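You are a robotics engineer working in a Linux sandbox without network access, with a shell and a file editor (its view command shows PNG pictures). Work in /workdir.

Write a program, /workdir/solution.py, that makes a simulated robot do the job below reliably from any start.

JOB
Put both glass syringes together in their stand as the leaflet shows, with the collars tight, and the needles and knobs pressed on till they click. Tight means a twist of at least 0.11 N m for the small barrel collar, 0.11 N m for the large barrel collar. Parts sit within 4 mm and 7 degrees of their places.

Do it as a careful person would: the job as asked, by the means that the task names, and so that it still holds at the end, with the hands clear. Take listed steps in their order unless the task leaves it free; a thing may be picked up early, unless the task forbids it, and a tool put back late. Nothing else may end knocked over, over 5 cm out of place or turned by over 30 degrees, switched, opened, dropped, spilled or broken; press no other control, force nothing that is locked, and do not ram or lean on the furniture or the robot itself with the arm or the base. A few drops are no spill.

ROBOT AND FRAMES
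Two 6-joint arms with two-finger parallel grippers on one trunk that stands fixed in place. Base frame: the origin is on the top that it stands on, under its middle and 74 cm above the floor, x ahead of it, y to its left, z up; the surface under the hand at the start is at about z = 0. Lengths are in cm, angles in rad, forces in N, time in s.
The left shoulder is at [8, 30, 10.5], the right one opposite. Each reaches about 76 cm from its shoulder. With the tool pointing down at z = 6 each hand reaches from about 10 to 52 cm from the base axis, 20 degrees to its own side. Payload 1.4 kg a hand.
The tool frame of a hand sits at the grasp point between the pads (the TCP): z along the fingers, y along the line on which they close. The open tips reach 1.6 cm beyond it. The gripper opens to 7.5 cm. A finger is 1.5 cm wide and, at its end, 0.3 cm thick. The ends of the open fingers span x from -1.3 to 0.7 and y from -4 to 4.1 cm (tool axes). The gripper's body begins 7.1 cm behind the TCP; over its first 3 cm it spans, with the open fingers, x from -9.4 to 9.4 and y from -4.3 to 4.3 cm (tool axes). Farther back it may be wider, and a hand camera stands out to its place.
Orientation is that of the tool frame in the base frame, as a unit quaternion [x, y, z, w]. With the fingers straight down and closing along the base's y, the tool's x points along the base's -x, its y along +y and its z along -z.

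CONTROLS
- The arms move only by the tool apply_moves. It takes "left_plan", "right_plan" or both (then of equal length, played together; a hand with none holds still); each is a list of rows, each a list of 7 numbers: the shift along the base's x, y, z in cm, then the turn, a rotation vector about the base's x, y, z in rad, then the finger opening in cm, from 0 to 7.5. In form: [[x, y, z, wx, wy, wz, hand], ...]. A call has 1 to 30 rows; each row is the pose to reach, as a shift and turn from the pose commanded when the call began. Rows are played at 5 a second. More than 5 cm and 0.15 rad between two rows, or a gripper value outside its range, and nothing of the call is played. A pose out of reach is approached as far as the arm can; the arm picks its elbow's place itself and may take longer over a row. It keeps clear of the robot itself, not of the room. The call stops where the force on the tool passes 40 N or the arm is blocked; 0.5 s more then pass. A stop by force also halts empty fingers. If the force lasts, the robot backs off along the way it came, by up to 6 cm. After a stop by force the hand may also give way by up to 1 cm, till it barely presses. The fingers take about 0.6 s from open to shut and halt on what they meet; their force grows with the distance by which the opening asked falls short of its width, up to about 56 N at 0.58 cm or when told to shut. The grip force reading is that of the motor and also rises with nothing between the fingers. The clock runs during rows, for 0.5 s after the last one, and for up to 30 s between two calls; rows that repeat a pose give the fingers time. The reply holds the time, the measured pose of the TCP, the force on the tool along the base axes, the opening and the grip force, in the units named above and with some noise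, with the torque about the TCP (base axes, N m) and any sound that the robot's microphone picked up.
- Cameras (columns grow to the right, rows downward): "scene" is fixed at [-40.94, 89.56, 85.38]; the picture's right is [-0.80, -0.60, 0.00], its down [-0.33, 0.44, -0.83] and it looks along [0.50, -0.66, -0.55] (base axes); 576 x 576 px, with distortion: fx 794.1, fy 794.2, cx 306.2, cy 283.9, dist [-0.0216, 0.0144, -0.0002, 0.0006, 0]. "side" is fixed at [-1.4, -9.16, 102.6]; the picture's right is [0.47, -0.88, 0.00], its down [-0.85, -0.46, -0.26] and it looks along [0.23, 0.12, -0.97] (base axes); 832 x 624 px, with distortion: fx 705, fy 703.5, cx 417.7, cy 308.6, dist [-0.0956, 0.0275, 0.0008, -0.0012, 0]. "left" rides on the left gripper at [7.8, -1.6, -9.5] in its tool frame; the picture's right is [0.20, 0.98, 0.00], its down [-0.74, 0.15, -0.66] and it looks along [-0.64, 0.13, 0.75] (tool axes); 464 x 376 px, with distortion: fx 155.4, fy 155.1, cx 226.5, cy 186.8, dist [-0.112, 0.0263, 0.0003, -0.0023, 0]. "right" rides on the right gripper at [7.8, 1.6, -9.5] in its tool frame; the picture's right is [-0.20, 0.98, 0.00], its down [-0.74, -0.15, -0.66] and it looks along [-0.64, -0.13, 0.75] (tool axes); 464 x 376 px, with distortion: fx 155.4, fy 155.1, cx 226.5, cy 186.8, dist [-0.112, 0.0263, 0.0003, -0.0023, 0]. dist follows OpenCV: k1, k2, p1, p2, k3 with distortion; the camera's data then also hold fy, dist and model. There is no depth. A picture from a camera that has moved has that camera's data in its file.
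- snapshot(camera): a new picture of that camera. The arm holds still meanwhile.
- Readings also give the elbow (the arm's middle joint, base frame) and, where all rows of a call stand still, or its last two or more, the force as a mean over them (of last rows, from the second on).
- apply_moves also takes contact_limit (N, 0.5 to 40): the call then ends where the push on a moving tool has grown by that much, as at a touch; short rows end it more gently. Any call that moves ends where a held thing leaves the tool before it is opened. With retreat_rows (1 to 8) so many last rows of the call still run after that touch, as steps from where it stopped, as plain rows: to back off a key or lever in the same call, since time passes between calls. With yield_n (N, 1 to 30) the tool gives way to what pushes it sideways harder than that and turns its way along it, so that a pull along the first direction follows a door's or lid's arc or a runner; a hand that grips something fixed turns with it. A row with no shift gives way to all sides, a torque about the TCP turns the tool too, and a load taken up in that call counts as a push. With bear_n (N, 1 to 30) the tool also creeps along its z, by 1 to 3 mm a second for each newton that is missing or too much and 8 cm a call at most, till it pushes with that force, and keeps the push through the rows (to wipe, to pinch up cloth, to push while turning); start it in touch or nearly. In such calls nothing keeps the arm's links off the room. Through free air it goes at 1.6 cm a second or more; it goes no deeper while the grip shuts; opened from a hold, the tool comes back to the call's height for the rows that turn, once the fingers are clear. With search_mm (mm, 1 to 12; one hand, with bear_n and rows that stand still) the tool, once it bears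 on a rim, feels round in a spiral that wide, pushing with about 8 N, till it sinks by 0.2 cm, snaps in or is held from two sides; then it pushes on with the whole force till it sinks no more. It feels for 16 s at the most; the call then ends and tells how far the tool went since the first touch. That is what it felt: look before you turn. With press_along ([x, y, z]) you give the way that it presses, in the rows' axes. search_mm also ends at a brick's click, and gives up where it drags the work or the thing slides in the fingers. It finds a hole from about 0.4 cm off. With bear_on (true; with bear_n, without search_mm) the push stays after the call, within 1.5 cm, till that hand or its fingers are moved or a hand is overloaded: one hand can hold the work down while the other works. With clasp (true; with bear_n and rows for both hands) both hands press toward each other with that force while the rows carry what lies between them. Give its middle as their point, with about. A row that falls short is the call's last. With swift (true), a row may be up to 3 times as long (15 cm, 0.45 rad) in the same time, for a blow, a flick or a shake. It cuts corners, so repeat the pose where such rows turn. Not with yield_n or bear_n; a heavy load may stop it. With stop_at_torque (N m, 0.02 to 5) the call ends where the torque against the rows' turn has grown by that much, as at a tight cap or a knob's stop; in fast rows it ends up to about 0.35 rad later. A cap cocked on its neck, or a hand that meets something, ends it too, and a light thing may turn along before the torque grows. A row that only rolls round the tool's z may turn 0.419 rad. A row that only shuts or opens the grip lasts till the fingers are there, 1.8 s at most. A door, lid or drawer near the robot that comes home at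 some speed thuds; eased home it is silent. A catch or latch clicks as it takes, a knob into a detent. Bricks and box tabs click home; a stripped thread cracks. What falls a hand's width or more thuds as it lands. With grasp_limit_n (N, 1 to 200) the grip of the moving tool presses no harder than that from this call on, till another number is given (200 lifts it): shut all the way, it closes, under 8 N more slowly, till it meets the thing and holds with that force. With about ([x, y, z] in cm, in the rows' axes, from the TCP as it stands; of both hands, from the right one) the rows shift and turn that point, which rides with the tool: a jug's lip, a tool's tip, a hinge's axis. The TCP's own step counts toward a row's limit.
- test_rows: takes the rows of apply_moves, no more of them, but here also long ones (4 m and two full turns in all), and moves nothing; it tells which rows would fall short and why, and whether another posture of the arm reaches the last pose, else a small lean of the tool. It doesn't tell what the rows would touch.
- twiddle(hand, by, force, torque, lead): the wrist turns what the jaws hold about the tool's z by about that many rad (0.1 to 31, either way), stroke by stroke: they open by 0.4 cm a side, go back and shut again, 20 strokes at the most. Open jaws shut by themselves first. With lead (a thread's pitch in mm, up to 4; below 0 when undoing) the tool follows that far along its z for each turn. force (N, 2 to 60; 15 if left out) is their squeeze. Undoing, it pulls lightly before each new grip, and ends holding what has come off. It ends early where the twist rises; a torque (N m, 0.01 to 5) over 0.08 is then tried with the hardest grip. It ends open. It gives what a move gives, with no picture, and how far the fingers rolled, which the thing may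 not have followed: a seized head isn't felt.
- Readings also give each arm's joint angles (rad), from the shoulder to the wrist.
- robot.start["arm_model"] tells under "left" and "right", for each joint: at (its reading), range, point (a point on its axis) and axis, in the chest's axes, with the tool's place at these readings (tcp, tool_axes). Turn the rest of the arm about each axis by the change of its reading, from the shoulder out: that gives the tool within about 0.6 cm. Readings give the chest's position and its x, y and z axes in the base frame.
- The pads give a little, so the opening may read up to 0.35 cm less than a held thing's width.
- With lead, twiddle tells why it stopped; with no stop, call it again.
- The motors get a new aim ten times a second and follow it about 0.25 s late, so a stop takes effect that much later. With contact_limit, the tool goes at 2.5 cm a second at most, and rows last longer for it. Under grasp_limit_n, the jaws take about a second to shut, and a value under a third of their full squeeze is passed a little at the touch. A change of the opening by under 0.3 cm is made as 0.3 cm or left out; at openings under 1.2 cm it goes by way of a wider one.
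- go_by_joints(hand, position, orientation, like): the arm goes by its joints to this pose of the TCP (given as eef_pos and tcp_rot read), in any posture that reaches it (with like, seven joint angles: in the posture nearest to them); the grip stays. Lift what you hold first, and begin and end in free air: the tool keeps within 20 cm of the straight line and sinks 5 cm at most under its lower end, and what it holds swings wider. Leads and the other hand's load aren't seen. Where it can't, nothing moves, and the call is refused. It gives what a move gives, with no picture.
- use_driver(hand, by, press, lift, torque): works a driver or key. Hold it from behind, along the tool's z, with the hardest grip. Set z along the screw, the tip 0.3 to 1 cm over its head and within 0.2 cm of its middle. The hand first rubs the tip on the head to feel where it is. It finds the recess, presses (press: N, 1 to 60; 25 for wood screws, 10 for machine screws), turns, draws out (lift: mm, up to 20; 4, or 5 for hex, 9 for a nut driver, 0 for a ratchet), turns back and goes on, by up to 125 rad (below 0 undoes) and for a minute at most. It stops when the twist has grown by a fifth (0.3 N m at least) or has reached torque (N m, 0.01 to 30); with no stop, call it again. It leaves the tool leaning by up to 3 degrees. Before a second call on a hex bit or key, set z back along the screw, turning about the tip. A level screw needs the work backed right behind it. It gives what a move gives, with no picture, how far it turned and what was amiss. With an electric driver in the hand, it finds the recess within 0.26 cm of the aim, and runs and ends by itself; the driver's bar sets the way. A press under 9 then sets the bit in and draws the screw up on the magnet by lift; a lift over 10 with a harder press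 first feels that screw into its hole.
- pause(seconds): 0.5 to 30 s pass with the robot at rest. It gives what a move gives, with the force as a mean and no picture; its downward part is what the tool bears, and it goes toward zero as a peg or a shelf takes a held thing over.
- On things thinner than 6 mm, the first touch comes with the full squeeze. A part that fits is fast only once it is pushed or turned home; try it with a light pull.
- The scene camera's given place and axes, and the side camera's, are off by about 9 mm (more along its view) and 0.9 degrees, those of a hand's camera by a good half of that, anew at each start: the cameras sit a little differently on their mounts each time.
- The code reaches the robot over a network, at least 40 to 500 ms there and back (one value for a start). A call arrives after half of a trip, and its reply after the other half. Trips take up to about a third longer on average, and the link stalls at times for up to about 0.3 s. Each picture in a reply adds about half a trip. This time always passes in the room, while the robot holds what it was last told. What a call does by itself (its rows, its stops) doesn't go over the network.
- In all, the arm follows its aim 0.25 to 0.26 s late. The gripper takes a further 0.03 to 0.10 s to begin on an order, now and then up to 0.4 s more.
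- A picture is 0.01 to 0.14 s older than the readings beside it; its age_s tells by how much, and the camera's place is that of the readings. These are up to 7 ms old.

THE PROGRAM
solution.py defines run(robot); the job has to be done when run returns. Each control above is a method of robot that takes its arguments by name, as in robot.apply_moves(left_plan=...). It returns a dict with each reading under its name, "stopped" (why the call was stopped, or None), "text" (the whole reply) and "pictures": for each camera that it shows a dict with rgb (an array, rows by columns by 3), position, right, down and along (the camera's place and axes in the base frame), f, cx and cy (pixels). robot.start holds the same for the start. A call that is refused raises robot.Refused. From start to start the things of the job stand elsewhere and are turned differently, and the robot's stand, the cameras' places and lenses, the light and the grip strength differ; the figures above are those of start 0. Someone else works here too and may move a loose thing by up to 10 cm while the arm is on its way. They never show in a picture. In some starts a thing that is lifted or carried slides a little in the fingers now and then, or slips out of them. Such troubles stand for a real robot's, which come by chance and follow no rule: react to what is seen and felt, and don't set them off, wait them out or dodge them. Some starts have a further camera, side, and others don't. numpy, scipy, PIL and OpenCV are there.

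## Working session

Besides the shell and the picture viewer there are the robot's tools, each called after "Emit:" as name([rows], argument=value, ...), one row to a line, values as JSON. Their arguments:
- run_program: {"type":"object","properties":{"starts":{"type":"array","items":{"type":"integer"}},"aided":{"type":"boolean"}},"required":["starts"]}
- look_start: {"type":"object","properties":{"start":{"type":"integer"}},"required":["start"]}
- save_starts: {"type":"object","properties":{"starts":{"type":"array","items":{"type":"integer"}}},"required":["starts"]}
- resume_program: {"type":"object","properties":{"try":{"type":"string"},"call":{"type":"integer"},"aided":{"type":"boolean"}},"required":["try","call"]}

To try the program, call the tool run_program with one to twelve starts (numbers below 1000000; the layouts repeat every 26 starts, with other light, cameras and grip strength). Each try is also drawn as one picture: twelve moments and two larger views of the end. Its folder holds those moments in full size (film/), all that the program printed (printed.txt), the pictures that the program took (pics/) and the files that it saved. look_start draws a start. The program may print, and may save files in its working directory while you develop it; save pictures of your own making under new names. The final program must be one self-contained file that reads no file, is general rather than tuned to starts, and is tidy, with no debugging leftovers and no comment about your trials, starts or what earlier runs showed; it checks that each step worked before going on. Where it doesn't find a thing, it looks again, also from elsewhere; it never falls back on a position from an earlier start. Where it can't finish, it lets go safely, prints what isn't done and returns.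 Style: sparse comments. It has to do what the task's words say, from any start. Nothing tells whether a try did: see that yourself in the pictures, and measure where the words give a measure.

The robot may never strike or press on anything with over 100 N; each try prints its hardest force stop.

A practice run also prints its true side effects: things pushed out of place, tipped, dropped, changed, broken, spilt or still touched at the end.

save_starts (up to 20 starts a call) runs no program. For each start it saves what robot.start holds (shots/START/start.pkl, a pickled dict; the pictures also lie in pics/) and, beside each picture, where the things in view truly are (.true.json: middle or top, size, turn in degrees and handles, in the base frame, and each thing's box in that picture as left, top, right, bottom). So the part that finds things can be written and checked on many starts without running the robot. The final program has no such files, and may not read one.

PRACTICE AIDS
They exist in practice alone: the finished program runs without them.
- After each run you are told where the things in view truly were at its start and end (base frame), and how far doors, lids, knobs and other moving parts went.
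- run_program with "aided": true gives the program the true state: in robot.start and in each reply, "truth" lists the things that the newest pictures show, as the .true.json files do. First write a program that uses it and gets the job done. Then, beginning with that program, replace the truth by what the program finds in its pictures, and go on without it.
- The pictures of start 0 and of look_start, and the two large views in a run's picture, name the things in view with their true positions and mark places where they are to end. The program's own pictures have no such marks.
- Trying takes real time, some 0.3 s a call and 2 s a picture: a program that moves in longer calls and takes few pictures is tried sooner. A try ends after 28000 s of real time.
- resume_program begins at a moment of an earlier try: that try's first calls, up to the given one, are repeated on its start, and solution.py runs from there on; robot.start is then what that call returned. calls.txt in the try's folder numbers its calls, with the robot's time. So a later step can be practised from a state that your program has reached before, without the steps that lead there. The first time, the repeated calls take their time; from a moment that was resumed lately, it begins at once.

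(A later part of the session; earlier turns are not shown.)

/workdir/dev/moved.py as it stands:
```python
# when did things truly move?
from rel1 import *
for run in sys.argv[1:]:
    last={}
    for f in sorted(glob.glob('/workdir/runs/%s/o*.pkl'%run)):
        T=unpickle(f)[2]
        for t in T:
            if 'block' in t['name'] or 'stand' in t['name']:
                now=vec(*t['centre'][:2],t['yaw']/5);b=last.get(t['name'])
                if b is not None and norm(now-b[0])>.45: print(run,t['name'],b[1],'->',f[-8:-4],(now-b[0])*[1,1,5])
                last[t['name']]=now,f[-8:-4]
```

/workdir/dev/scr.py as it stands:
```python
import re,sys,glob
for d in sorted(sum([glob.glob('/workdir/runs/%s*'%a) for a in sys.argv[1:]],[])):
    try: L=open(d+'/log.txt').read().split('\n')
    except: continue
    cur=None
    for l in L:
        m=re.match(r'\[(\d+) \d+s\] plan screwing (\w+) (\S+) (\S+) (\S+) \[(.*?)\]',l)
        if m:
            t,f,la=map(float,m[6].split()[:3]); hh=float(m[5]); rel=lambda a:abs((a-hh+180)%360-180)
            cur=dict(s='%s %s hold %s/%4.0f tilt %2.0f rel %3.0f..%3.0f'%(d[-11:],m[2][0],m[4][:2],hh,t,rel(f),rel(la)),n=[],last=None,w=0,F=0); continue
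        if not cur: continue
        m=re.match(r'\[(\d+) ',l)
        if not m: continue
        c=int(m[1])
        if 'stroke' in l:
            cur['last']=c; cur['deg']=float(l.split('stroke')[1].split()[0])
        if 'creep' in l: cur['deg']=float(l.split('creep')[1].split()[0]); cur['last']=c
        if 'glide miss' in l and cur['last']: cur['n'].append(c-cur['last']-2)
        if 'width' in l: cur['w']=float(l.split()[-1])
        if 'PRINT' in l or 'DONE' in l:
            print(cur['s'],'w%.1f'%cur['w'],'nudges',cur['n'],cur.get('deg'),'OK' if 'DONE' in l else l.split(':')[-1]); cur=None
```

Emit:
run_program(starts=[71,90,77,92,89,58,61,44,48,46,33,30], aided=true)

```text
start 71: the program ran to its end; ended at 1224 s after 946 calls; force stops 0; side effects: none; picture: runs/033_start71/film.png
truly, at the start (base frame, cm): syringe stand middle [23.0, -6.7, 5.9], turned -66.0 degrees; small syringe barrel middle [37.9, 8.9, 4.1], turned -89.0 degrees; small syringe plunger middle [31.1, -30.5, 5.2], turned -78.0 degrees; large syringe barrel middle [38.0, -1.1, 4.7], turned -89.0 degrees; large syringe plunger middle [33.1, -40.3, 5.8], turned -78.0 degrees; capped syringe needle middle [27.0, 20.0, 3.8], turned -86.0 degrees; small barrel collar middle [31.6, -21.9, 0.7], turned -88.0 degrees; thumb knob middle [5.6, -42.8, 0.8], turned -155.0 degrees; capped syringe needle middle [27.5, 14.0, 3.8], turned -86.0 degrees; large barrel collar middle [16.2, -25.7, 0.7], turned -107.0 degrees; thumb knob middle [24.8, -36.7, 0.8], turned 120.0 degrees; plunger block middle [32.1, -35.4, 0.8], turned -78.0 degrees; needle block middle [27.3, 17.0, 2.2], turned -86.0 degrees; barrel block middle [37.9, 3.9, 1.7], turned -89.0 degrees; leaflet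 middle [56.2, 0.8, 13.3], turned -84.0 degrees
truly, at the end (base frame, cm): syringe stand middle [23.0, -6.7, 5.9], turned -66.0 degrees; small syringe barrel middle [21.0, -2.1, 12.3], turned -87.0 degrees; small syringe plunger middle [21.0, -2.1, 14.5], turned -22.0 degrees; large syringe barrel middle [25.0, -11.3, 12.9], turned -110.0 degrees; large syringe plunger middle [25.0, -11.2, 15.1], turned -11.0 degrees; capped syringe needle middle [21.0, -2.1, 6.1], turned -130.0 degrees; small barrel collar middle [21.0, -2.1, 15.9], turned -63.0 degrees; thumb knob middle [25.0, -11.2, 20.2], turned 55.0 degrees; capped syringe needle middle [25.0, -11.3, 6.1], turned -76.0 degrees; large barrel collar middle [25.0, -11.3, 17.1], turned 5.0 degrees; thumb knob middle [21.0, -2.1, 19.0], turned -142.0 degrees; plunger block middle [32.0, -35.4, 0.8], turned -78.0 degrees; needle block middle [27.3, 17.0, 2.2], turned -85.0 degrees
[]
done 17 ['check (large)'] calls 946 real 1738

start 90: the program ran to its end; ended at 290 s after 222 calls; force stops 0; side effects: none; picture: runs/033_start90/film.png
truly, at the start (base frame, cm): syringe stand middle [35.3, 3.2, 5.9], turned 178.0 degrees; small syringe barrel middle [41.0, 23.9, 4.1], turned -115.0 degrees; small syringe plunger middle [36.9, -20.3, 5.2], turned -82.0 degrees; large syringe barrel middle [36.7, 14.8, 4.7], turned -115.0 degrees; large syringe plunger middle [38.3, -30.2, 5.8], turned -82.0 degrees; capped syringe needle middle [14.8, 11.8, 3.8], turned -55.0 degrees; small barrel collar middle [27.7, -16.1, 0.7], turned -116.0 degrees; thumb knob middle [50.0, -41.5, 0.8], turned -68.0 degrees; capped syringe needle middle [18.2, 6.9, 3.8], turned -55.0 degrees; large barrel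 collar middle [24.8, -27.8, 0.7], turned -115.0 degrees; thumb knob middle [38.3, -41.4, 0.8], turned -46.0 degrees; plunger block middle [37.6, -25.2, 0.8], turned -82.0 degrees; barrel block middle [38.9, 19.4, 1.7], turned -115.0 degrees; needle block middle [16.5, 9.3, 2.2], turned -55.0 degrees; leaflet middle [60.4, -0.3, 13.3], turned -88.0 degrees
truly, at the end (base frame, cm): syringe stand middle [35.3, 3.2, 5.9], turned 178.0 degrees; small syringe barrel middle [40.3, 3.1, 12.3], turned -144.0 degrees; small syringe plunger middle [36.9, -20.3, 5.2], turned -82.0 degrees; large syringe barrel middle [30.3, 3.4, 12.9], turned -138.0 degrees; large syringe plunger middle [38.3, -30.2, 5.8], turned -82.0 degrees; capped syringe needle middle [17.0, -18.9, 0.3], turned -118.0 degrees; small barrel collar middle [27.7, -16.1, 0.7], turned -116.0 degrees; thumb knob middle [50.0, -41.5, 0.8], turned -68.0 degrees; capped syringe needle middle [18.2, 6.9, 3.8], turned -54.0 degrees; large barrel collar middle [24.8, -27.8, 0.7], turned -115.0 degrees; thumb knob middle [38.3, -41.4, 0.8], turned -46.0 degrees; plunger block middle [37.6, -25.2, 0.8], turned -82.0 degrees; barrel block middle [38.8, 19.4, 1.7], turned -115.0 degrees; needle block middle [16.5, 9.3, 2.2], turned -54.0 degrees
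seat barrel (small): no hand has room to move the small barrel
seat barrel (small): no hand has room to move the small barrel
seat barrel (small): no hand has room to move the small barrel
seat barrel (small): no hand has room to move the small barrel
seat barrel (small): no hand has room to move the small barrel
seat barrel (small): no hand has room to move the small barrel
['fit needle (large)', 'fit plunger (small)', 'fit plunger (large)', 'place collar (small)', 'place collar (large)', 'tighten collar (small)', 'tighten collar (large)', 'fit knob (small)', 'fit knob (large)', 'check (small)', 'check (large)']
done 4 ['fit needle (small)'] calls 222 real 368

start 77: the program ran to its end; ended at 1085 s after 861 calls; force stops 0; side effects: none; picture: runs/033_start77/film.png
truly, at the start (base frame, cm): syringe stand middle [33.3, 4.8, 5.9], turned -176.0 degrees; small syringe barrel middle [44.8, 35.5, 4.1], turned -84.0 degrees; small syringe plunger middle [34.6, -17.3, 5.2], turned -95.0 degrees; large syringe barrel middle [45.7, 25.5, 4.7], turned -84.0 degrees; large syringe plunger middle [33.7, -27.2, 5.8], turned -95.0 degrees; capped syringe needle middle [25.1, 26.7, 3.8], turned -94.0 degrees; small barrel collar middle [16.9, -0.5, 0.7], turned -123.0 degrees; thumb knob middle [38.6, -6.9, 0.8], turned 135.0 degrees; capped syringe needle middle [24.7, 20.7, 3.8], turned -94.0 degrees; large barrel collar middle [15.7, -10.7, 0.7], turned -66.0 degrees; thumb knob middle [44.4, -9.0, 0.8], turned -22.0 degrees; barrel block middle [45.3, 30.5, 1.7], turned -84.0 degrees; plunger block middle [34.1, -22.2, 0.8], turned -95.0 degrees; needle block middle [24.9, 23.7, 2.2], turned -94.0 degrees; leaflet middle [60.8, 4.5, 13.3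], turned -89.0 degrees
truly, at the end (base frame, cm): syringe stand middle [33.3, 4.8, 5.9], turned -176.0 degrees; small syringe barrel middle [38.4, 5.2, 12.3], turned -132.0 degrees; small syringe plunger middle [38.4, 5.2, 14.5], turned -74.0 degrees; large syringe barrel middle [28.4, 4.5, 12.9], turned -125.0 degrees; large syringe plunger middle [28.4, 4.5, 15.1], turned -44.0 degrees; capped syringe needle middle [28.4, 4.5, 6.1], turned -140.0 degrees; small barrel collar middle [38.4, 5.2, 15.9], turned -85.0 degrees; thumb knob middle [28.4, 4.5, 20.2], turned 158.0 degrees; capped syringe needle middle [38.4, 5.2, 6.1], turned -124.0 degrees; large barrel collar middle [28.4, 4.5, 17.1], turned -38.0 degrees; thumb knob middle [38.4, 5.2, 19.0], turned -21.0 degrees; plunger block middle [34.1, -22.2, 0.8], turned -95.0 degrees; needle block middle [24.9, 23.7, 2.2], turned -94.0 degrees; barrel block middle [45.2, 30.5, 1.7], turned -84.0 degrees
[]
done 17 ['check (large)'] calls 861 real 1547

start 92: the program ran to its end; ended at 1267 s after 859 calls; force stops 0; side effects: none; picture: runs/033_start92/film.png
truly, at the start (base frame, cm): syringe stand middle [36.9, 0.7, 5.9], turned 161.0 degrees; small syringe barrel middle [37.3, 29.8, 4.1], turned -93.0 degrees; small syringe plunger middle [41.0, -22.3, 5.2], turned -75.0 degrees; large syringe barrel middle [36.9, 19.8, 4.7], turned -93.0 degrees; large syringe plunger middle [43.6, -31.9, 5.8], turned -75.0 degrees; capped syringe needle middle [28.6, 19.7, 3.8], turned -92.0 degrees; small barrel collar middle [25.8, -15.3, 0.7], turned -104.0 degrees; thumb knob middle [21.4, -28.9, 0.8], turned 154.0 degrees; capped syringe needle middle [28.4, 13.7, 3.8], turned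 -92.0 degrees; large barrel collar middle [39.8, -13.8, 0.7], turned -126.0 degrees; thumb knob middle [19.3, -16.9, 0.8], turned -47.0 degrees; barrel block middle [37.1, 24.8, 1.7], turned -93.0 degrees; plunger block middle [42.3, -27.1, 0.8], turned -75.0 degrees; needle block middle [28.5, 16.7, 2.2], turned -92.0 degrees; leaflet middle [61.7, -7.8, 13.3], turned -89.0 degrees
truly, at the end (base frame, cm): syringe stand middle [36.9, 0.7, 5.9], turned 161.0 degrees; small syringe barrel middle [41.6, -0.8, 12.3], turned -132.0 degrees; small syringe plunger middle [41.7, -0.8, 14.5], turned -52.0 degrees; large syringe barrel middle [32.2, 2.3, 12.9], turned -124.0 degrees; large syringe plunger middle [32.2, 2.4, 15.1], turned -24.0 degrees; capped syringe needle middle [32.2, 2.3, 6.1], turned -115.0 degrees; small barrel collar middle [41.6, -0.8, 15.9], turned -104.0 degrees; thumb knob middle [32.2, 2.4, 20.2], turned -176.0 degrees; capped syringe needle middle [41.6, -0.8, 6.1], turned -115.0 degrees; large barrel collar middle [32.2, 2.3, 17.1], turned -120.0 degrees; thumb knob middle [41.7, -0.8, 19.0], turned -10.0 degrees; barrel block middle [37.1, 24.8, 1.7], turned -93.0 degrees; plunger block middle [42.2, -27.1, 0.8], turned -75.0 degrees; needle block middle [28.5, 16.7, 2.2], turned -92.0 degrees
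[]
done 17 ['check (large)'] calls 859 real 1824

start 89: the program ran to its end; ended at 1132 s after 812 calls; force stops 0; side effects: none; picture: runs/033_start89/film.png
truly, at the start (base frame, cm): syringe stand middle [28.4, 12.6, 5.9], turned 167.0 degrees; small syringe barrel middle [36.3, 39.9, 4.1], turned -80.0 degrees; small syringe plunger middle [40.2, -16.7, 5.2], turned -108.0 degrees; large syringe barrel middle [38.1, 30.0, 4.7], turned -80.0 degrees; large syringe plunger middle [37.2, -26.3, 5.8], turned -108.0 degrees; capped syringe needle middle [24.7, 33.8, 3.8], turned -92.0 degrees; small barrel collar middle [18.5, -6.5, 0.7], turned -59.0 degrees; thumb knob middle [30.1, -5.1, 0.8], turned -52.0 degrees; capped syringe needle middle [24.5, 27.8, 3.8], turned -92.0 degrees; large barrel collar middle [35.8, -9.4, 0.7], turned -109.0 degrees; thumb knob middle [49.5, -14.2, 0.8], turned -37.0 degrees; barrel block middle [37.2, 35.0, 1.7], turned -80.0 degrees; plunger block middle [38.7, -21.5, 0.8], turned -108.0 degrees; needle block middle [24.6, 30.8, 2.2], turned -92.0 degrees; leaflet middle [54.9, 16.0, 13.3], turned -93.0 degrees
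truly, at the end (base frame, cm): syringe stand middle [28.4, 12.6, 5.9], turned 167.0 degrees; small syringe barrel middle [33.3, 11.4, 12.3], turned -136.0 degrees; small syringe plunger middle [33.3, 11.4, 14.5], turned -90.0 degrees; large syringe barrel middle [23.5, 13.7, 12.9], turned -127.0 degrees; large syringe plunger middle [23.5, 13.6, 15.1], turned -49.0 degrees; capped syringe needle middle [23.5, 13.7, 6.1], turned -171.0 degrees; small barrel collar middle [33.3, 11.4, 15.9], turned -23.0 degrees; thumb knob middle [33.3, 11.4, 19.0], turned -37.0 degrees; capped syringe needle middle [33.3, 11.4, 6.1], turned -164.0 degrees; large barrel collar middle [23.5, 13.7, 17.1], turned -104.0 degrees; thumb knob middle [23.5, 13.6, 20.2], turned 31.0 degrees; needle block middle [24.5, 30.9, 2.2], turned -92.0 degrees; barrel block middle [37.1, 35.0, 1.7], turned -80.0 degrees; plunger block middle [38.6, -21.5, 0.8], turned -109.0 degrees; leaflet middle [54.9, 16.0, 13.3], turned -93.0 degrees
[]
done 17 ['check (large)'] calls 812 real 1666

start 58: the program ran to its end; ended at 1500 s after 887 calls; force stops 0; side effects: none; picture: runs/033_start58/film.png
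truly, at the start (base frame, cm): syringe stand middle [22.7, 17.5, 5.9], turned -89.0 degrees; small syringe barrel middle [41.1, 35.7, 4.1], turned -84.0 degrees; small syringe plunger middle [39.1, -4.5, 5.2], turned -95.0 degrees; large syringe barrel middle [42.1, 25.7, 4.7], turned -84.0 degrees; large syringe plunger middle [38.1, -14.5, 5.8], turned -95.0 degrees; capped syringe needle middle [32.0, 43.4, 3.8], turned -112.0 degrees; small barrel collar middle [33.6, 11.4, 0.7], turned -118.0 degrees; thumb knob middle [16.1, -0.9, 0.8], turned 96.0 degrees; capped syringe needle middle [29.8, 37.9, 3.8], turned -112.0 degrees; large barrel collar middle [31.6, -0.5, 0.7], turned -96.0 degrees; thumb knob middle [34.7, -25.3, 0.8], turned 63.0 degrees; barrel block middle [41.6, 30.7, 1.7], turned -84.0 degrees; needle block middle [30.9, 40.7, 2.2], turned -112.0 degrees; leaflet middle [56.7, 18.7, 13.3], turned -91.0 degrees; plunger block middle [38.6, -9.5, 0.8], turned -95.0 degrees
truly, at the end (base frame, cm): syringe stand middle [22.7, 17.5, 5.9], turned -89.0 degrees; small syringe barrel middle [22.7, 22.5, 12.3], turned -116.0 degrees; small syringe plunger middle [22.7, 22.5, 14.5], turned -71.0 degrees; large syringe barrel middle [22.9, 12.6, 12.9], turned -126.0 degrees; large syringe plunger middle [22.9, 12.6, 15.1], turned -90.0 degrees; capped syringe needle middle [22.9, 12.6, 6.1], turned 177.0 degrees; small barrel collar middle [22.7, 22.5, 15.9], turned -66.0 degrees; thumb knob middle [22.7, 22.5, 19.0], turned 142.0 degrees; capped syringe needle middle [22.7, 22.5, 6.1], turned -174.0 degrees; large barrel collar middle [22.9, 12.6, 17.1], turned -121.0 degrees; thumb knob middle [22.9, 12.6, 20.2], turned 123.0 degrees; needle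 block middle [30.9, 40.6, 2.2], turned -112.0 degrees; barrel block middle [41.5, 30.7, 1.7], turned -85.0 degrees; plunger block middle [38.6, -9.4, 0.8], turned -95.0 degrees; leaflet middle [56.7, 18.7, 13.3], turned -91.0 degrees
[]
done 17 ['check (large)'] calls 887 real 2072

start 61: the program ran to its end; ended at 1353 s after 851 calls; force stops 0; side effects: none; picture: runs/033_start61/film.png
truly, at the start (base frame, cm): syringe stand middle [39.4, 13.6, 5.9], turned -65.0 degrees; small syringe barrel middle [42.3, 41.0, 4.1], turned -69.0 degrees; small syringe plunger middle [38.3, -8.8, 5.2], turned -97.0 degrees; large syringe barrel middle [45.8, 31.6, 4.7], turned -69.0 degrees; large syringe plunger middle [37.0, -18.8, 5.8], turned -97.0 degrees; capped syringe needle middle [25.3, 29.5, 3.8], turned -84.0 degrees; small barrel collar middle [25.6, -1.1, 0.7], turned -89.0 degrees; thumb knob middle [50.9, -17.4, 0.8], turned 121.0 degrees; capped syringe needle middle [25.9, 23.5, 3.8], turned -84.0 degrees; large barrel collar middle [19.3, -3.5, 0.7], turned -51.0 degrees; thumb knob middle [21.6, 7.1, 0.8], turned 151.0 degrees; barrel block middle [44.0, 36.3, 1.7], turned -69.0 degrees; needle block middle [25.6, 26.5, 2.2], turned -84.0 degrees; plunger block middle [37.6, -13.8, 0.8], turned -97.0 degrees; leaflet middle [62.3, 17.5, 13.3], turned -87.0 degrees
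truly, at the end (base frame, cm): syringe stand middle [39.4, 13.6, 5.9], turned -65.0 degrees; small syringe barrel middle [37.3, 18.1, 12.3], turned -114.0 degrees; small syringe plunger middle [37.3, 18.0, 14.5], turned -75.0 degrees; large syringe barrel middle [41.5, 9.1, 12.9], turned -100.0 degrees; large syringe plunger middle [41.4, 9.1, 15.1], turned -73.0 degrees; capped syringe needle middle [37.3, 18.1, 6.1], turned -136.0 degrees; small barrel collar middle [37.3, 18.1, 15.9], turned -59.0 degrees; thumb knob middle [41.4, 9.1, 20.2], turned 159.0 degrees; capped syringe needle middle [41.5, 9.1, 6.1], turned -109.0 degrees; large barrel collar middle [41.5, 9.1, 17.1], turned -16.0 degrees; thumb knob middle [37.3, 18.0, 19.0], turned -170.0 degrees; needle block middle [25.6, 26.5, 2.2], turned -84.0 degrees; barrel block middle [44.0, 36.3, 1.7], turned -69.0 degrees; plunger block middle [37.6, -13.7, 0.8], turned -98.0 degrees
fit knob (large): a straight move is out of reach
[]
done 17 ['check (large)'] calls 851 real 1900

start 44: the program ran to its end; ended at 1219 s after 854 calls; force stops 0; side effects: none; picture: runs/033_start44/film.png
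truly, at the start (base frame, cm): syringe stand middle [35.3, 6.3, 5.9], turned -96.0 degrees; small syringe barrel middle [36.2, 32.3, 4.1], turned -63.0 degrees; small syringe plunger middle [43.4, -13.3, 5.2], turned -90.0 degrees; large syringe barrel middle [40.7, 23.3, 4.7], turned -63.0 degrees; large syringe plunger middle [43.3, -23.3, 5.8], turned -90.0 degrees; capped syringe needle middle [27.7, 28.3, 3.8], turned -90.0 degrees; small barrel collar middle [15.0, 0.7, 0.7], turned -62.0 degrees; thumb knob middle [44.7, -3.6, 0.8], turned 102.0 degrees; capped syringe needle middle [27.7, 22.3, 3.8], turned -90.0 degrees; large barrel collar middle [24.4, -3.0, 0.7], turned -66.0 degrees; thumb knob middle [20.0, -8.9, 0.8], turned 109.0 degrees; barrel block middle [38.5, 27.8, 1.7], turned -63.0 degrees; needle block middle [27.7, 25.3, 2.2], turned -90.0 degrees; plunger block middle [43.3, -18.3, 0.8], turned -90.0 degrees; leaflet middle [58.8, 10.2, 13.3], turned -92.0 degrees
truly, at the end (base frame, cm): syringe stand middle [35.1, -2.0, 5.9], turned -94.0 degrees; small syringe barrel middle [35.5, 3.0, 12.3], turned -116.0 degrees; small syringe plunger middle [35.6, 3.0, 14.5], turned -66.0 degrees; large syringe barrel middle [34.8, -7.0, 12.9], turned -109.0 degrees; large syringe plunger middle [34.9, -6.9, 15.1], turned -64.0 degrees; capped syringe needle middle [34.8, -7.0, 6.1], turned -159.0 degrees; small barrel collar middle [35.5, 3.0, 15.9], turned -32.0 degrees; thumb knob middle [34.9, -6.9, 20.2], turned 72.0 degrees; capped syringe needle middle [35.5, 3.0, 6.1], turned -127.0 degrees; large barrel collar middle [34.8, -7.0, 17.1], turned -97.0 degrees; thumb knob middle [35.6, 3.0, 19.0], turned 131.0 degrees; needle block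 middle [27.7, 25.3, 2.2], turned -90.0 degrees; barrel block middle [38.4, 27.8, 1.7], turned -64.0 degrees; plunger block middle [43.2, -18.3, 0.8], turned -91.0 degrees
[]
done 17 ['check (large)'] calls 854 real 1769

start 48: the program ran to its end; ended at 1108 s after 843 calls; force stops 0; side effects: none; picture: runs/033_start48/film.png
truly, at the start (base frame, cm): syringe stand middle [42.1, 16.7, 5.9], turned 75.0 degrees; small syringe barrel middle [42.8, 49.8, 4.1], turned -103.0 degrees; small syringe plunger middle [36.8, -0.9, 5.2], turned -78.0 degrees; large syringe barrel middle [40.7, 40.1, 4.7], turned -103.0 degrees; large syringe plunger middle [38.9, -10.7, 5.8], turned -78.0 degrees; capped syringe needle middle [23.1, 42.1, 3.8], turned -84.0 degrees; small barrel collar middle [23.6, 10.6, 0.7], turned -73.0 degrees; thumb knob middle [55.4, -5.5, 0.8], turned -63.0 degrees; capped syringe needle middle [23.7, 36.2, 3.8], turned -84.0 degrees; large barrel collar middle [18.2, -0.3, 0.7], turned -101.0 degrees; thumb knob middle [17.0, -16.8, 0.8], turned 52.0 degrees; barrel block middle [41.8, 45.0, 1.7], turned -103.0 degrees; needle block middle [23.4, 39.2, 2.2], turned -84.0 degrees; leaflet middle [62.0, 23.4, 13.3], turned -92.0 degrees; plunger block middle [37.8, -5.8, 0.8], turned -78.0 degrees
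truly, at the end (base frame, cm): syringe stand middle [42.1, 16.7, 5.9], turned 75.0 degrees; small syringe barrel middle [40.8, 11.9, 12.3], turned -165.0 degrees; small syringe plunger middle [40.9, 11.9, 14.5], turned -67.0 degrees; large syringe barrel middle [43.5, 21.5, 12.9], turned -131.0 degrees; large syringe plunger middle [43.5, 21.5, 15.1], turned -40.0 degrees; capped syringe needle middle [40.8, 11.9, 6.1], turned -126.0 degrees; small barrel collar middle [40.8, 11.9, 15.9], turned -52.0 degrees; thumb knob middle [40.9, 11.9, 19.0], turned -70.0 degrees; capped syringe needle middle [43.5, 21.5, 6.1], turned -91.0 degrees; large barrel collar middle [43.5, 21.5, 17.1], turned -49.0 degrees; thumb knob middle [43.5, 21.5, 20.2], turned 112.0 degrees; needle block middle [23.4, 39.2, 2.2], turned -84.0 degrees; barrel block middle [41.7, 45.0, 1.7], turned -103.0 degrees; plunger block middle [37.8, -5.7, 0.8], turned -78.0 degrees; leaflet middle [62.0, 23.4, 13.3], turned -92.0 degrees
[]
done 17 ['check (large)'] calls 843 real 1665

start 46: the program ran to its end; ended at 1190 s after 880 calls; force stops 0; side effects: none; picture: runs/033_start46/film.png
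truly, at the start (base frame, cm): syringe stand middle [36.0, -12.3, 5.9], turned 119.0 degrees; small syringe barrel middle [35.2, 14.8, 4.1], turned -63.0 degrees; small syringe plunger middle [41.0, -35.6, 5.2], turned -116.0 degrees; large syringe barrel middle [39.8, 5.9, 4.7], turned -63.0 degrees; large syringe plunger middle [36.6, -44.6, 5.8], turned -116.0 degrees; capped syringe needle middle [16.0, 6.5, 3.8], turned -122.0 degrees; small barrel collar middle [20.0, -22.8, 0.7], turned -70.0 degrees; thumb knob middle [20.5, -54.5, 0.8], turned -153.0 degrees; capped syringe needle middle [12.9, 1.3, 3.8], turned -122.0 degrees; large barrel collar middle [28.7, -40.5, 0.7], turned -91.0 degrees; thumb knob middle [50.4, -40.4, 0.8], turned 70.0 degrees; barrel block middle [37.5, 10.4, 1.7], turned -63.0 degrees; plunger block middle [38.8, -40.1, 0.8], turned -116.0 degrees; needle block middle [14.4, 3.9, 2.2], turned -122.0 degrees
truly, at the end (base frame, cm): syringe stand middle [36.0, -12.3, 5.9], turned 119.0 degrees; small syringe barrel middle [38.3, -16.6, 12.3], turned -100.0 degrees; small syringe plunger middle [38.4, -16.6, 14.5], turned -86.0 degrees; large syringe barrel middle [33.6, -7.8, 12.9], turned -79.0 degrees; large syringe plunger middle [33.6, -7.8, 15.1], turned -59.0 degrees; capped syringe needle middle [33.6, -7.8, 6.1], turned -161.0 degrees; small barrel collar middle [38.3, -16.6, 15.9], turned -123.0 degrees; thumb knob middle [33.6, -7.8, 20.2], turned -56.0 degrees; capped syringe needle middle [38.3, -16.6, 6.1], turned -174.0 degrees; large barrel collar middle [33.6, -7.8, 17.1], turned -32.0 degrees; thumb knob middle [38.4, -16.6, 19.0], turned 117.0 degrees; plunger block middle [38.7, -40.1, 0.8], turned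 -116.0 degrees; barrel block middle [37.5, 10.4, 1.7], turned -63.0 degrees
fit knob (small): the small knob is not where it was
[]
done 17 ['check (large)'] calls 880 real 1718

start 33: the program ran to its end; ended at 1354 s after 881 calls; force stops 0; side effects: none; picture: runs/033_start33/film.png
truly, at the start (base frame, cm): syringe stand middle [20.7, 0.5, 5.9], turned 33.0 degrees; small syringe barrel middle [40.4, 28.5, 4.1], turned -72.0 degrees; small syringe plunger middle [37.6, -21.8, 5.2], turned -116.0 degrees; large syringe barrel middle [43.6, 19.0, 4.7], turned -72.0 degrees; large syringe plunger middle [33.2, -30.8, 5.8], turned -116.0 degrees; capped syringe needle middle [28.3, 25.6, 3.8], turned -67.0 degrees; small barrel collar middle [32.7, -13.5, 0.7], turned -124.0 degrees; thumb knob middle [20.0, -38.7, 0.8], turned 7.0 degrees; capped syringe needle middle [30.6, 20.1, 3.8], turned -67.0 degrees; large barrel collar middle [16.3, -14.1, 0.7], turned -88.0 degrees; thumb knob middle [42.5, -43.3, 0.8], turned 61.0 degrees; barrel block middle [42.0, 23.7, 1.7], turned -72.0 degrees; plunger block middle [35.4, -26.3, 0.8], turned -116.0 degrees; needle block middle [29.5, 22.8, 2.2], turned -67.0 degrees; leaflet middle [58.2, 1.4, 13.3], turned -90.0 degrees
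truly, at the end (base frame, cm): syringe stand middle [20.7, 0.5, 5.9], turned 33.0 degrees; small syringe barrel middle [16.5, -2.1, 12.3], turned -141.0 degrees; small syringe plunger middle [16.5, -2.1, 14.5], turned -66.0 degrees; large syringe barrel middle [25.0, 3.2, 12.9], turned -116.0 degrees; large syringe plunger middle [25.0, 3.3, 15.1], turned -59.0 degrees; capped syringe needle middle [16.5, -2.1, 6.1], turned -139.0 degrees; small barrel collar middle [16.5, -2.1, 15.9], turned -88.0 degrees; thumb knob middle [16.5, -2.1, 19.0], turned 134.0 degrees; capped syringe needle middle [25.0, 3.2, 6.1], turned -102.0 degrees; large barrel collar middle [25.0, 3.2, 17.1], turned -94.0 degrees; thumb knob middle [25.0, 3.3, 20.2], turned 143.0 degrees; needle block middle [29.4, 22.9, 2.2], turned -67.0 degrees; plunger block middle [35.3, -26.3, 0.8], turned -116.0 degrees; barrel block middle [41.9, 23.7, 1.7], turned -72.0 degrees
[]
done 17 ['check (large)'] calls 881 real 1930

start 30: the program ran to its end; ended at 1214 s after 924 calls; force stops 0; side effects: none; picture: runs/033_start30/film.png
truly, at the start (base frame, cm): syringe stand middle [28.5, -1.9, 5.9], turned 164.0 degrees; small syringe barrel middle [40.6, 21.0, 4.1], turned -82.0 degrees; small syringe plunger middle [37.0, -16.5, 5.2], turned -84.0 degrees; large syringe barrel middle [42.0, 11.0, 4.7], turned -82.0 degrees; large syringe plunger middle [38.1, -26.4, 5.8], turned -84.0 degrees; capped syringe needle middle [23.0, 24.3, 3.8], turned -80.0 degrees; small barrel collar middle [26.0, -14.6, 0.7], turned -74.0 degrees; thumb knob middle [22.1, -46.8, 0.8], turned -51.0 degrees; capped syringe needle middle [24.0, 18.4, 3.8], turned -80.0 degrees; large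 barrel collar middle [26.5, -27.2, 0.7], turned -63.0 degrees; thumb knob middle [30.0, -20.8, 0.8], turned 32.0 degrees; plunger block middle [37.6, -21.4, 0.8], turned -84.0 degrees; barrel block middle [41.3, 16.0, 1.7], turned -82.0 degrees; needle block middle [23.5, 21.3, 2.2], turned -80.0 degrees; leaflet middle [61.9, -3.4, 13.3], turned -90.0 degrees
truly, at the end (base frame, cm): syringe stand middle [28.5, -1.9, 5.9], turned 164.0 degrees; small syringe barrel middle [33.3, -3.2, 12.3], turned -126.0 degrees; small syringe plunger middle [33.3, -3.2, 14.5], turned -64.0 degrees; large syringe barrel middle [23.7, -0.4, 12.9], turned -113.0 degrees; large syringe plunger middle [23.7, -0.4, 15.1], turned -32.0 degrees; capped syringe needle middle [33.3, -3.2, 6.1], turned -116.0 degrees; small barrel collar middle [33.3, -3.2, 15.9], turned -70.0 degrees; thumb knob middle [33.3, -3.2, 19.0], turned 39.0 degrees; capped syringe needle middle [23.7, -0.4, 6.1], turned -72.0 degrees; large barrel collar middle [23.7, -0.4, 17.1], turned 4.0 degrees; thumb knob middle [23.7, -0.4, 20.2], turned 70.0 degrees; needle block middle [23.6, 21.3, 2.2], turned -80.0 degrees; plunger block middle [37.5, -21.4, 0.8], turned -84.0 degrees; barrel block middle [41.2, 16.1, 1.7], turned -83.0 degrees
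[]
done 17 ['check (large)'] calls 924 real 1838
```

```bash
cd /workdir; python3 dev/scr.py 033 | cut -c1-150; sed -n '/DONE seat barrel (large)/,$p' runs/033_start90/log.txt | cut -c1-260 | head -60; cd dev; python3 moved.py 033_start90
```

```text
033_start30 l hold 92/ -98 tilt 51 rel 158..158 w2.7 nudges [4, 3, 4, 2, 4, 1, 1, 1, 5, 6, 1, 2, 4, 5, 5, 6] 725.34 OK
033_start30 r hold 92/  98 tilt 35 rel 120..165 w3.1 nudges [2, 5, 6, 1, 4, 2, 2, 1, 2] 721.4 OK
033_start33 l hold 92/-105 tilt 43 rel 150..150 w2.7 nudges [4, 4, 5, 3, 4, 1, 2, 2, 2, 2, 5, 1] 723.31 OK
033_start33 r hold 92/  90 tilt 35 rel 105..180 w3.1 nudges [5, 6, 4, 2, 3, 5, 6, 1, 6] 727.53 OK
033_start44 r hold 97/  38 tilt 27 rel  45..112 w2.7 nudges [2, 1, 4, 3, 4, 3, 2, 4, 6, 5] 722.97 OK
033_start44 r hold 92/  75 tilt 43 rel  90..165 w3.1 nudges [6, 1, 2, 4, 5, 2, 6, 3, 2] 721.98 OK
033_start46 l hold 92/-105 tilt 35 rel 165.. 90 w2.7 nudges [2, 4, 2, 6, 6, 6, 2, 1, 6] 729.27 OK
033_start46 l hold 92/ -82 tilt 35 rel 158.. 82 w3.1 nudges [2, 4, 2, 5, 2, 6, 5, 5, 2] 722.29 OK
033_start48 r hold 97/  45 tilt 27 rel  38..112 w2.7 nudges [2, 1, 6, 4, 5, 6, 3, 3, 6] 723.8 OK
033_start48 r hold 97/  22 tilt 27 rel   0.. 75 w3.1 nudges [6, 2, 2, 3, 1, 2, 1, 1, 1] 722.65 OK
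033_start58 r hold 97/  45 tilt 27 rel  38.. 98 w2.7 nudges [4, 2, 2, 2, 1, 3, 5, 2, 1, 2, 2, 3] 720.76 OK
033_start58 r hold 92/  82 tilt 35 rel  90..165 w3.1 nudges [2, 2, 3, 2, 6, 2, 2, 2, 4] 723.34 OK
033_start61 r hold 97/  60 tilt 27 rel  45..120 w2.7 nudges [2, 6, 2, 3, 1, 2, 4, 5, 2] 733.37 OK
033_start61 r hold 97/  52 tilt 35 rel  45..120 w3.1 nudges [2, 4, 3, 6, 1, 1, 3, 3, 3] 723.62 OK
033_start71 l hold 92/ -98 tilt 35 rel 158..158 w2.7 nudges [2, 4, 2, 2, 2, 2, 1, 1, 2, 1, 2, 2, 4, 2, 4, 2] 725.49 OK
033_start71 l hold 92/-112 tilt 35 rel 165..120 w3.1 nudges [2, 1, 2, 2, 1, 4, 2, 2, 3] 722.05 OK
033_start77 r hold 97/  60 tilt 35 rel  68..142 w2.7 nudges [2, 5, 3, 4, 4, 2, 4, 5, 4] 722.51 OK
033_start77 r hold 92/  82 tilt 35 rel  90..165 w3.1 nudges [1, 5, 2, 5, 6, 2, 2, 1, 6] 724.41 OK
033_start89 r hold 97/  52 tilt 27 rel  52..128 w2.7 nudges [3, 1, 1, 3, 2, 3, 2, 2, 1] 723.42 OK
033_start89 r hold 92/  75 tilt 35 rel  82..158 w3.1 nudges [5, 1, 3, 2, 3, 3, 2, 2, 3] 725.56 OK
033_start92 r hold 97/  60 tilt 35 rel  68..142 w2.7 nudges [6, 6, 1, 6, 4, 6, 4, 6, 2] 722.07 OK
033_start92 r hold 92/  68 tilt 35 rel  82..158 w3.1 nudges [2, 3, 5, 2, 2, 2, 6, 2, 2] 723.02 OK
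[129 183s] === DONE seat barrel (large)
[129 183s] plan small barrel right 1.40 [[36.00 45.00] [36.00 75.00] [36.00 45.00]]
[133 191s]    see right ssta 0.61/271 [-0.1 -0.1 0. ] | sbar 0.69/88 [-0.1 -0.1 0. ] | lbar 0.53/103 [-0. -0.1 0.1]
[135 192s]    see right ssta 0.63/305 [-0. -0. 0.] | sbar 0.74/92 [-0. -0.1 0. ] | lbar 0.63/96 [-0. -0.1 0.1]
[139 196s]    glide miss [-0.01  0.04 -0.03] [-0.03 -0.03  0.04] lag [ 0.02  0.01 -0.38]
[141 199s]    width 1.89
[149 208s]    held [6.07 2.38 0.36 -36.78 -59.00 2.00]
[149 208s]    see right nblo 0.64/118 [-0.  0.1 0. ] | sbar 0.55/145 [0. 0.1 0.1] | snee 0.67/26 [-0.  0.1 -0. ] | lbar 0.68/35 [-0. -0.1 0.1] | lnee 0.63/26 [-0. 0. -0.]
[150 214s]    watchers 2
[152 214s]    held [13.01 11.67 -37.54 -38.55 -48.00 10.39]
[152 214s]    see left bblo 0.76/132 [0. -0.1 0. ] | nblo 0.70/123 [-0.  0.1 0. ] | sbar 0.69/82 [-0.  0.1 0.1] | snee 0.74/24 [-0.  0.1 -0. ]
[152 214s]    see right nblo 0.64/118 [-0.  0.1 0. ] | sbar 0.50/145 [-0.  0.1 0.1] | snee 0.67/26 [-0.  0.1 -0. ] | lbar 0.68/35 [-0. -0.1 0.1] | lnee 0.64/26 [-0. -0. -0.1]
[154 217s]    glide miss [-0.02  0.04  0.04] [-0.11 -0.   -0.11] lag [ 0.07 -0.08  0.09]
[156 217s]    held [8.92 13.24 -29.65 -57.38 -36.70 10.78]
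[156 217s]    see left bblo 0.76/132 [0.1 -0.1 0. ] | nblo 0.69/123 [-0. 0. 0.] | sbar 0.66/83 [0. 0.1 0.1]t179 | snee 0.74/24 [-0. 0. -0.]
[156 217s]    see right nblo 0.66/129 [-0. 0. 0.] | sbar 0.53/144 [0. 0.1 0.1]t179 | snee 0.66/26 [-0. 0. -0.] | lbar 0.59/33 [-0. -0.1 0.1] | lnee 0.66/26 [-0. -0. -0.1]
[163 223s]    glide miss [-0.01 -0.03  0.09] [-0.03 -0.05  0.07] lag [-0.05  0.27 -0.4 ]
[164 224s]    lower -0.06/0.06(1;0.05)
[168 227s]    lower -0.06/0.20(-0;0.06) -0.03/0.38(2;0.07) 0.10/0.46(1;0.10) 0.14/0.62(0;0.05)
[170 229s]      press 3: 0.03 (1; 0.15; 0.6)
[171 230s]      press 6: 0.27 (6; 0.09; 0.7)
[172 231s]    !! None snap
[172 231s]      press 9: 0.51 (8; 0.15; 0.3)
[173 232s]      press 4: 0.54 (3; 0.06; 0.4)
[174 233s]      press 0: 0.58 (3; 0.06; 0.5)
[183 240s]    held [36.68 33.81 -22.67 -13.75 -33.81 32.36]
[183 240s]    see left bblo 0.78/131 [0.1 -0.  0. ] | nblo 0.71/123 [-0.1 -0.  0. ] | sbar 0.62/48 [0. 0. 0.2]t178 | snee 0.80/53 [0.  0.2 -0. ]t179
[183 240s]    see right nblo 0.65/84 [-0.1 -0.  0. ] | sbar 0.57/135 [0. 0. 0.2]t178 | snee 0.65/51 [0.  0.2 -0. ]t179 | lbar 0.70/41 [0. -0.1 0.1] | lnee 0.66/24 [-0.1 -0. -0.1]
[183 240s] === DONE fit needle (small)
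[183 240s] PRINT seat barrel (small): no hand has room to move the small barrel
[183 240s] PRINT seat barrel (small): no hand has room to move the small barrel
[183 240s] PRINT seat barrel (small): no hand has room to move the small barrel
[183 240s] PRINT seat barrel (small): no hand has room to move the small barrel
[183 240s] PRINT seat barrel (small): no hand has room to move the small barrel
[183 240s] PRINT seat barrel (small): no hand has room to move the small barrel
[183 240s] plan small barrel left 2.99 [[30.00 -75.00]]
[183 240s] plan small barrel right 2.69 [[34.48 7.50]]
[185 245s]    held [-7.49 4.10 2.07 -31.04 -33.23 2.08]
[185 245s]    see right sbar 0.65/136 [0. 0. 0.]t176 | snee 0.29/52 [0.4 -0.5 -0.2]t164 | scol 0.72/39 [-0.1 0. -0. ] | lcol 0.69/49 [-0.1 -0.1 -0. ]
[186 247s]    !! None pop
[186 247s] plan small barrel right 2.99 [[37.20 45.00]]
[188 251s]    held [12.50 9.13 -17.22 -8.81 -26.88 7.94]
[188 251s]    see right sbar 0.68/137 [-0.1 -0.1 0. ]t179 | snee 0.29/52 [21.3 -4.3 12.9] | lbar 0.59/22 [0. -0.1 0.1]
[189 256s]    watchers 2
[191 256s]    held [-6.93 -12.15 -50.02 -50.47 -79.85 -49.12]
[191 256s]    see left ssta 0.76/247 [-0. -0. 0.] | sbar 0.72/60 [-0.1 -0.1 0. ]t179 | snee 0.15/55 [21.3 -4.3 13. ] | lbar 0.72/78 [-0. -0.1 0.1]
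[191 256s]    see right sbar 0.59/136 [-0.1 -0.1 0. ]t179 | snee 0.28/51 [21.3 -4.3 13. ] | lbar 0.55/22 [-0. -0.1 0.1]
[198 263s]    glide miss [-0.13 -0.07 -0.09] [-0.03 -0.06  0.01] lag [ 0.13 -0.22 -0.08]
[202 266s]    lower 0.03/-0.17(-0;0.10) 0.35/-0.29(1;0.04) 0.54/-0.29(4;0.05) 0.70/-0.29(3;0.04)
[205 269s]    glide miss [ 0.02 -0.02  0.09] [-0.19  0.17 -0.1 ] lag [-0.12 -0.07  0.15]
[210 273s]    lower 0.16/-0.12(-3;0.08) 0.10/0.14(2;0.05) 0.18/0.26(2;0.04) 0.22/0.42(3;0.02) 0.49/0.35(-0;0.05)
[213 275s]    lower 1.00/-0.01(-0;0.05) 1.67/-0.19(-2;0.04) 2.11/-0.32(2;0.05)
[216 277s]    lower 2.12/0.24(3;0.01) 2.16/0.46(-1;0.03) 2.16/0.71(1;0.05)
[222 290s] PRINT [fit needle (large) fit plunger (small) fit plunger (large) place collar (small) place collar (large) tighten collar (small) tighten collar (large) fit knob (small) fit knob (large) check (small) check (large)]
[222 290s] PRINT done 4 [fit needle (small)] calls 222 real 368
```

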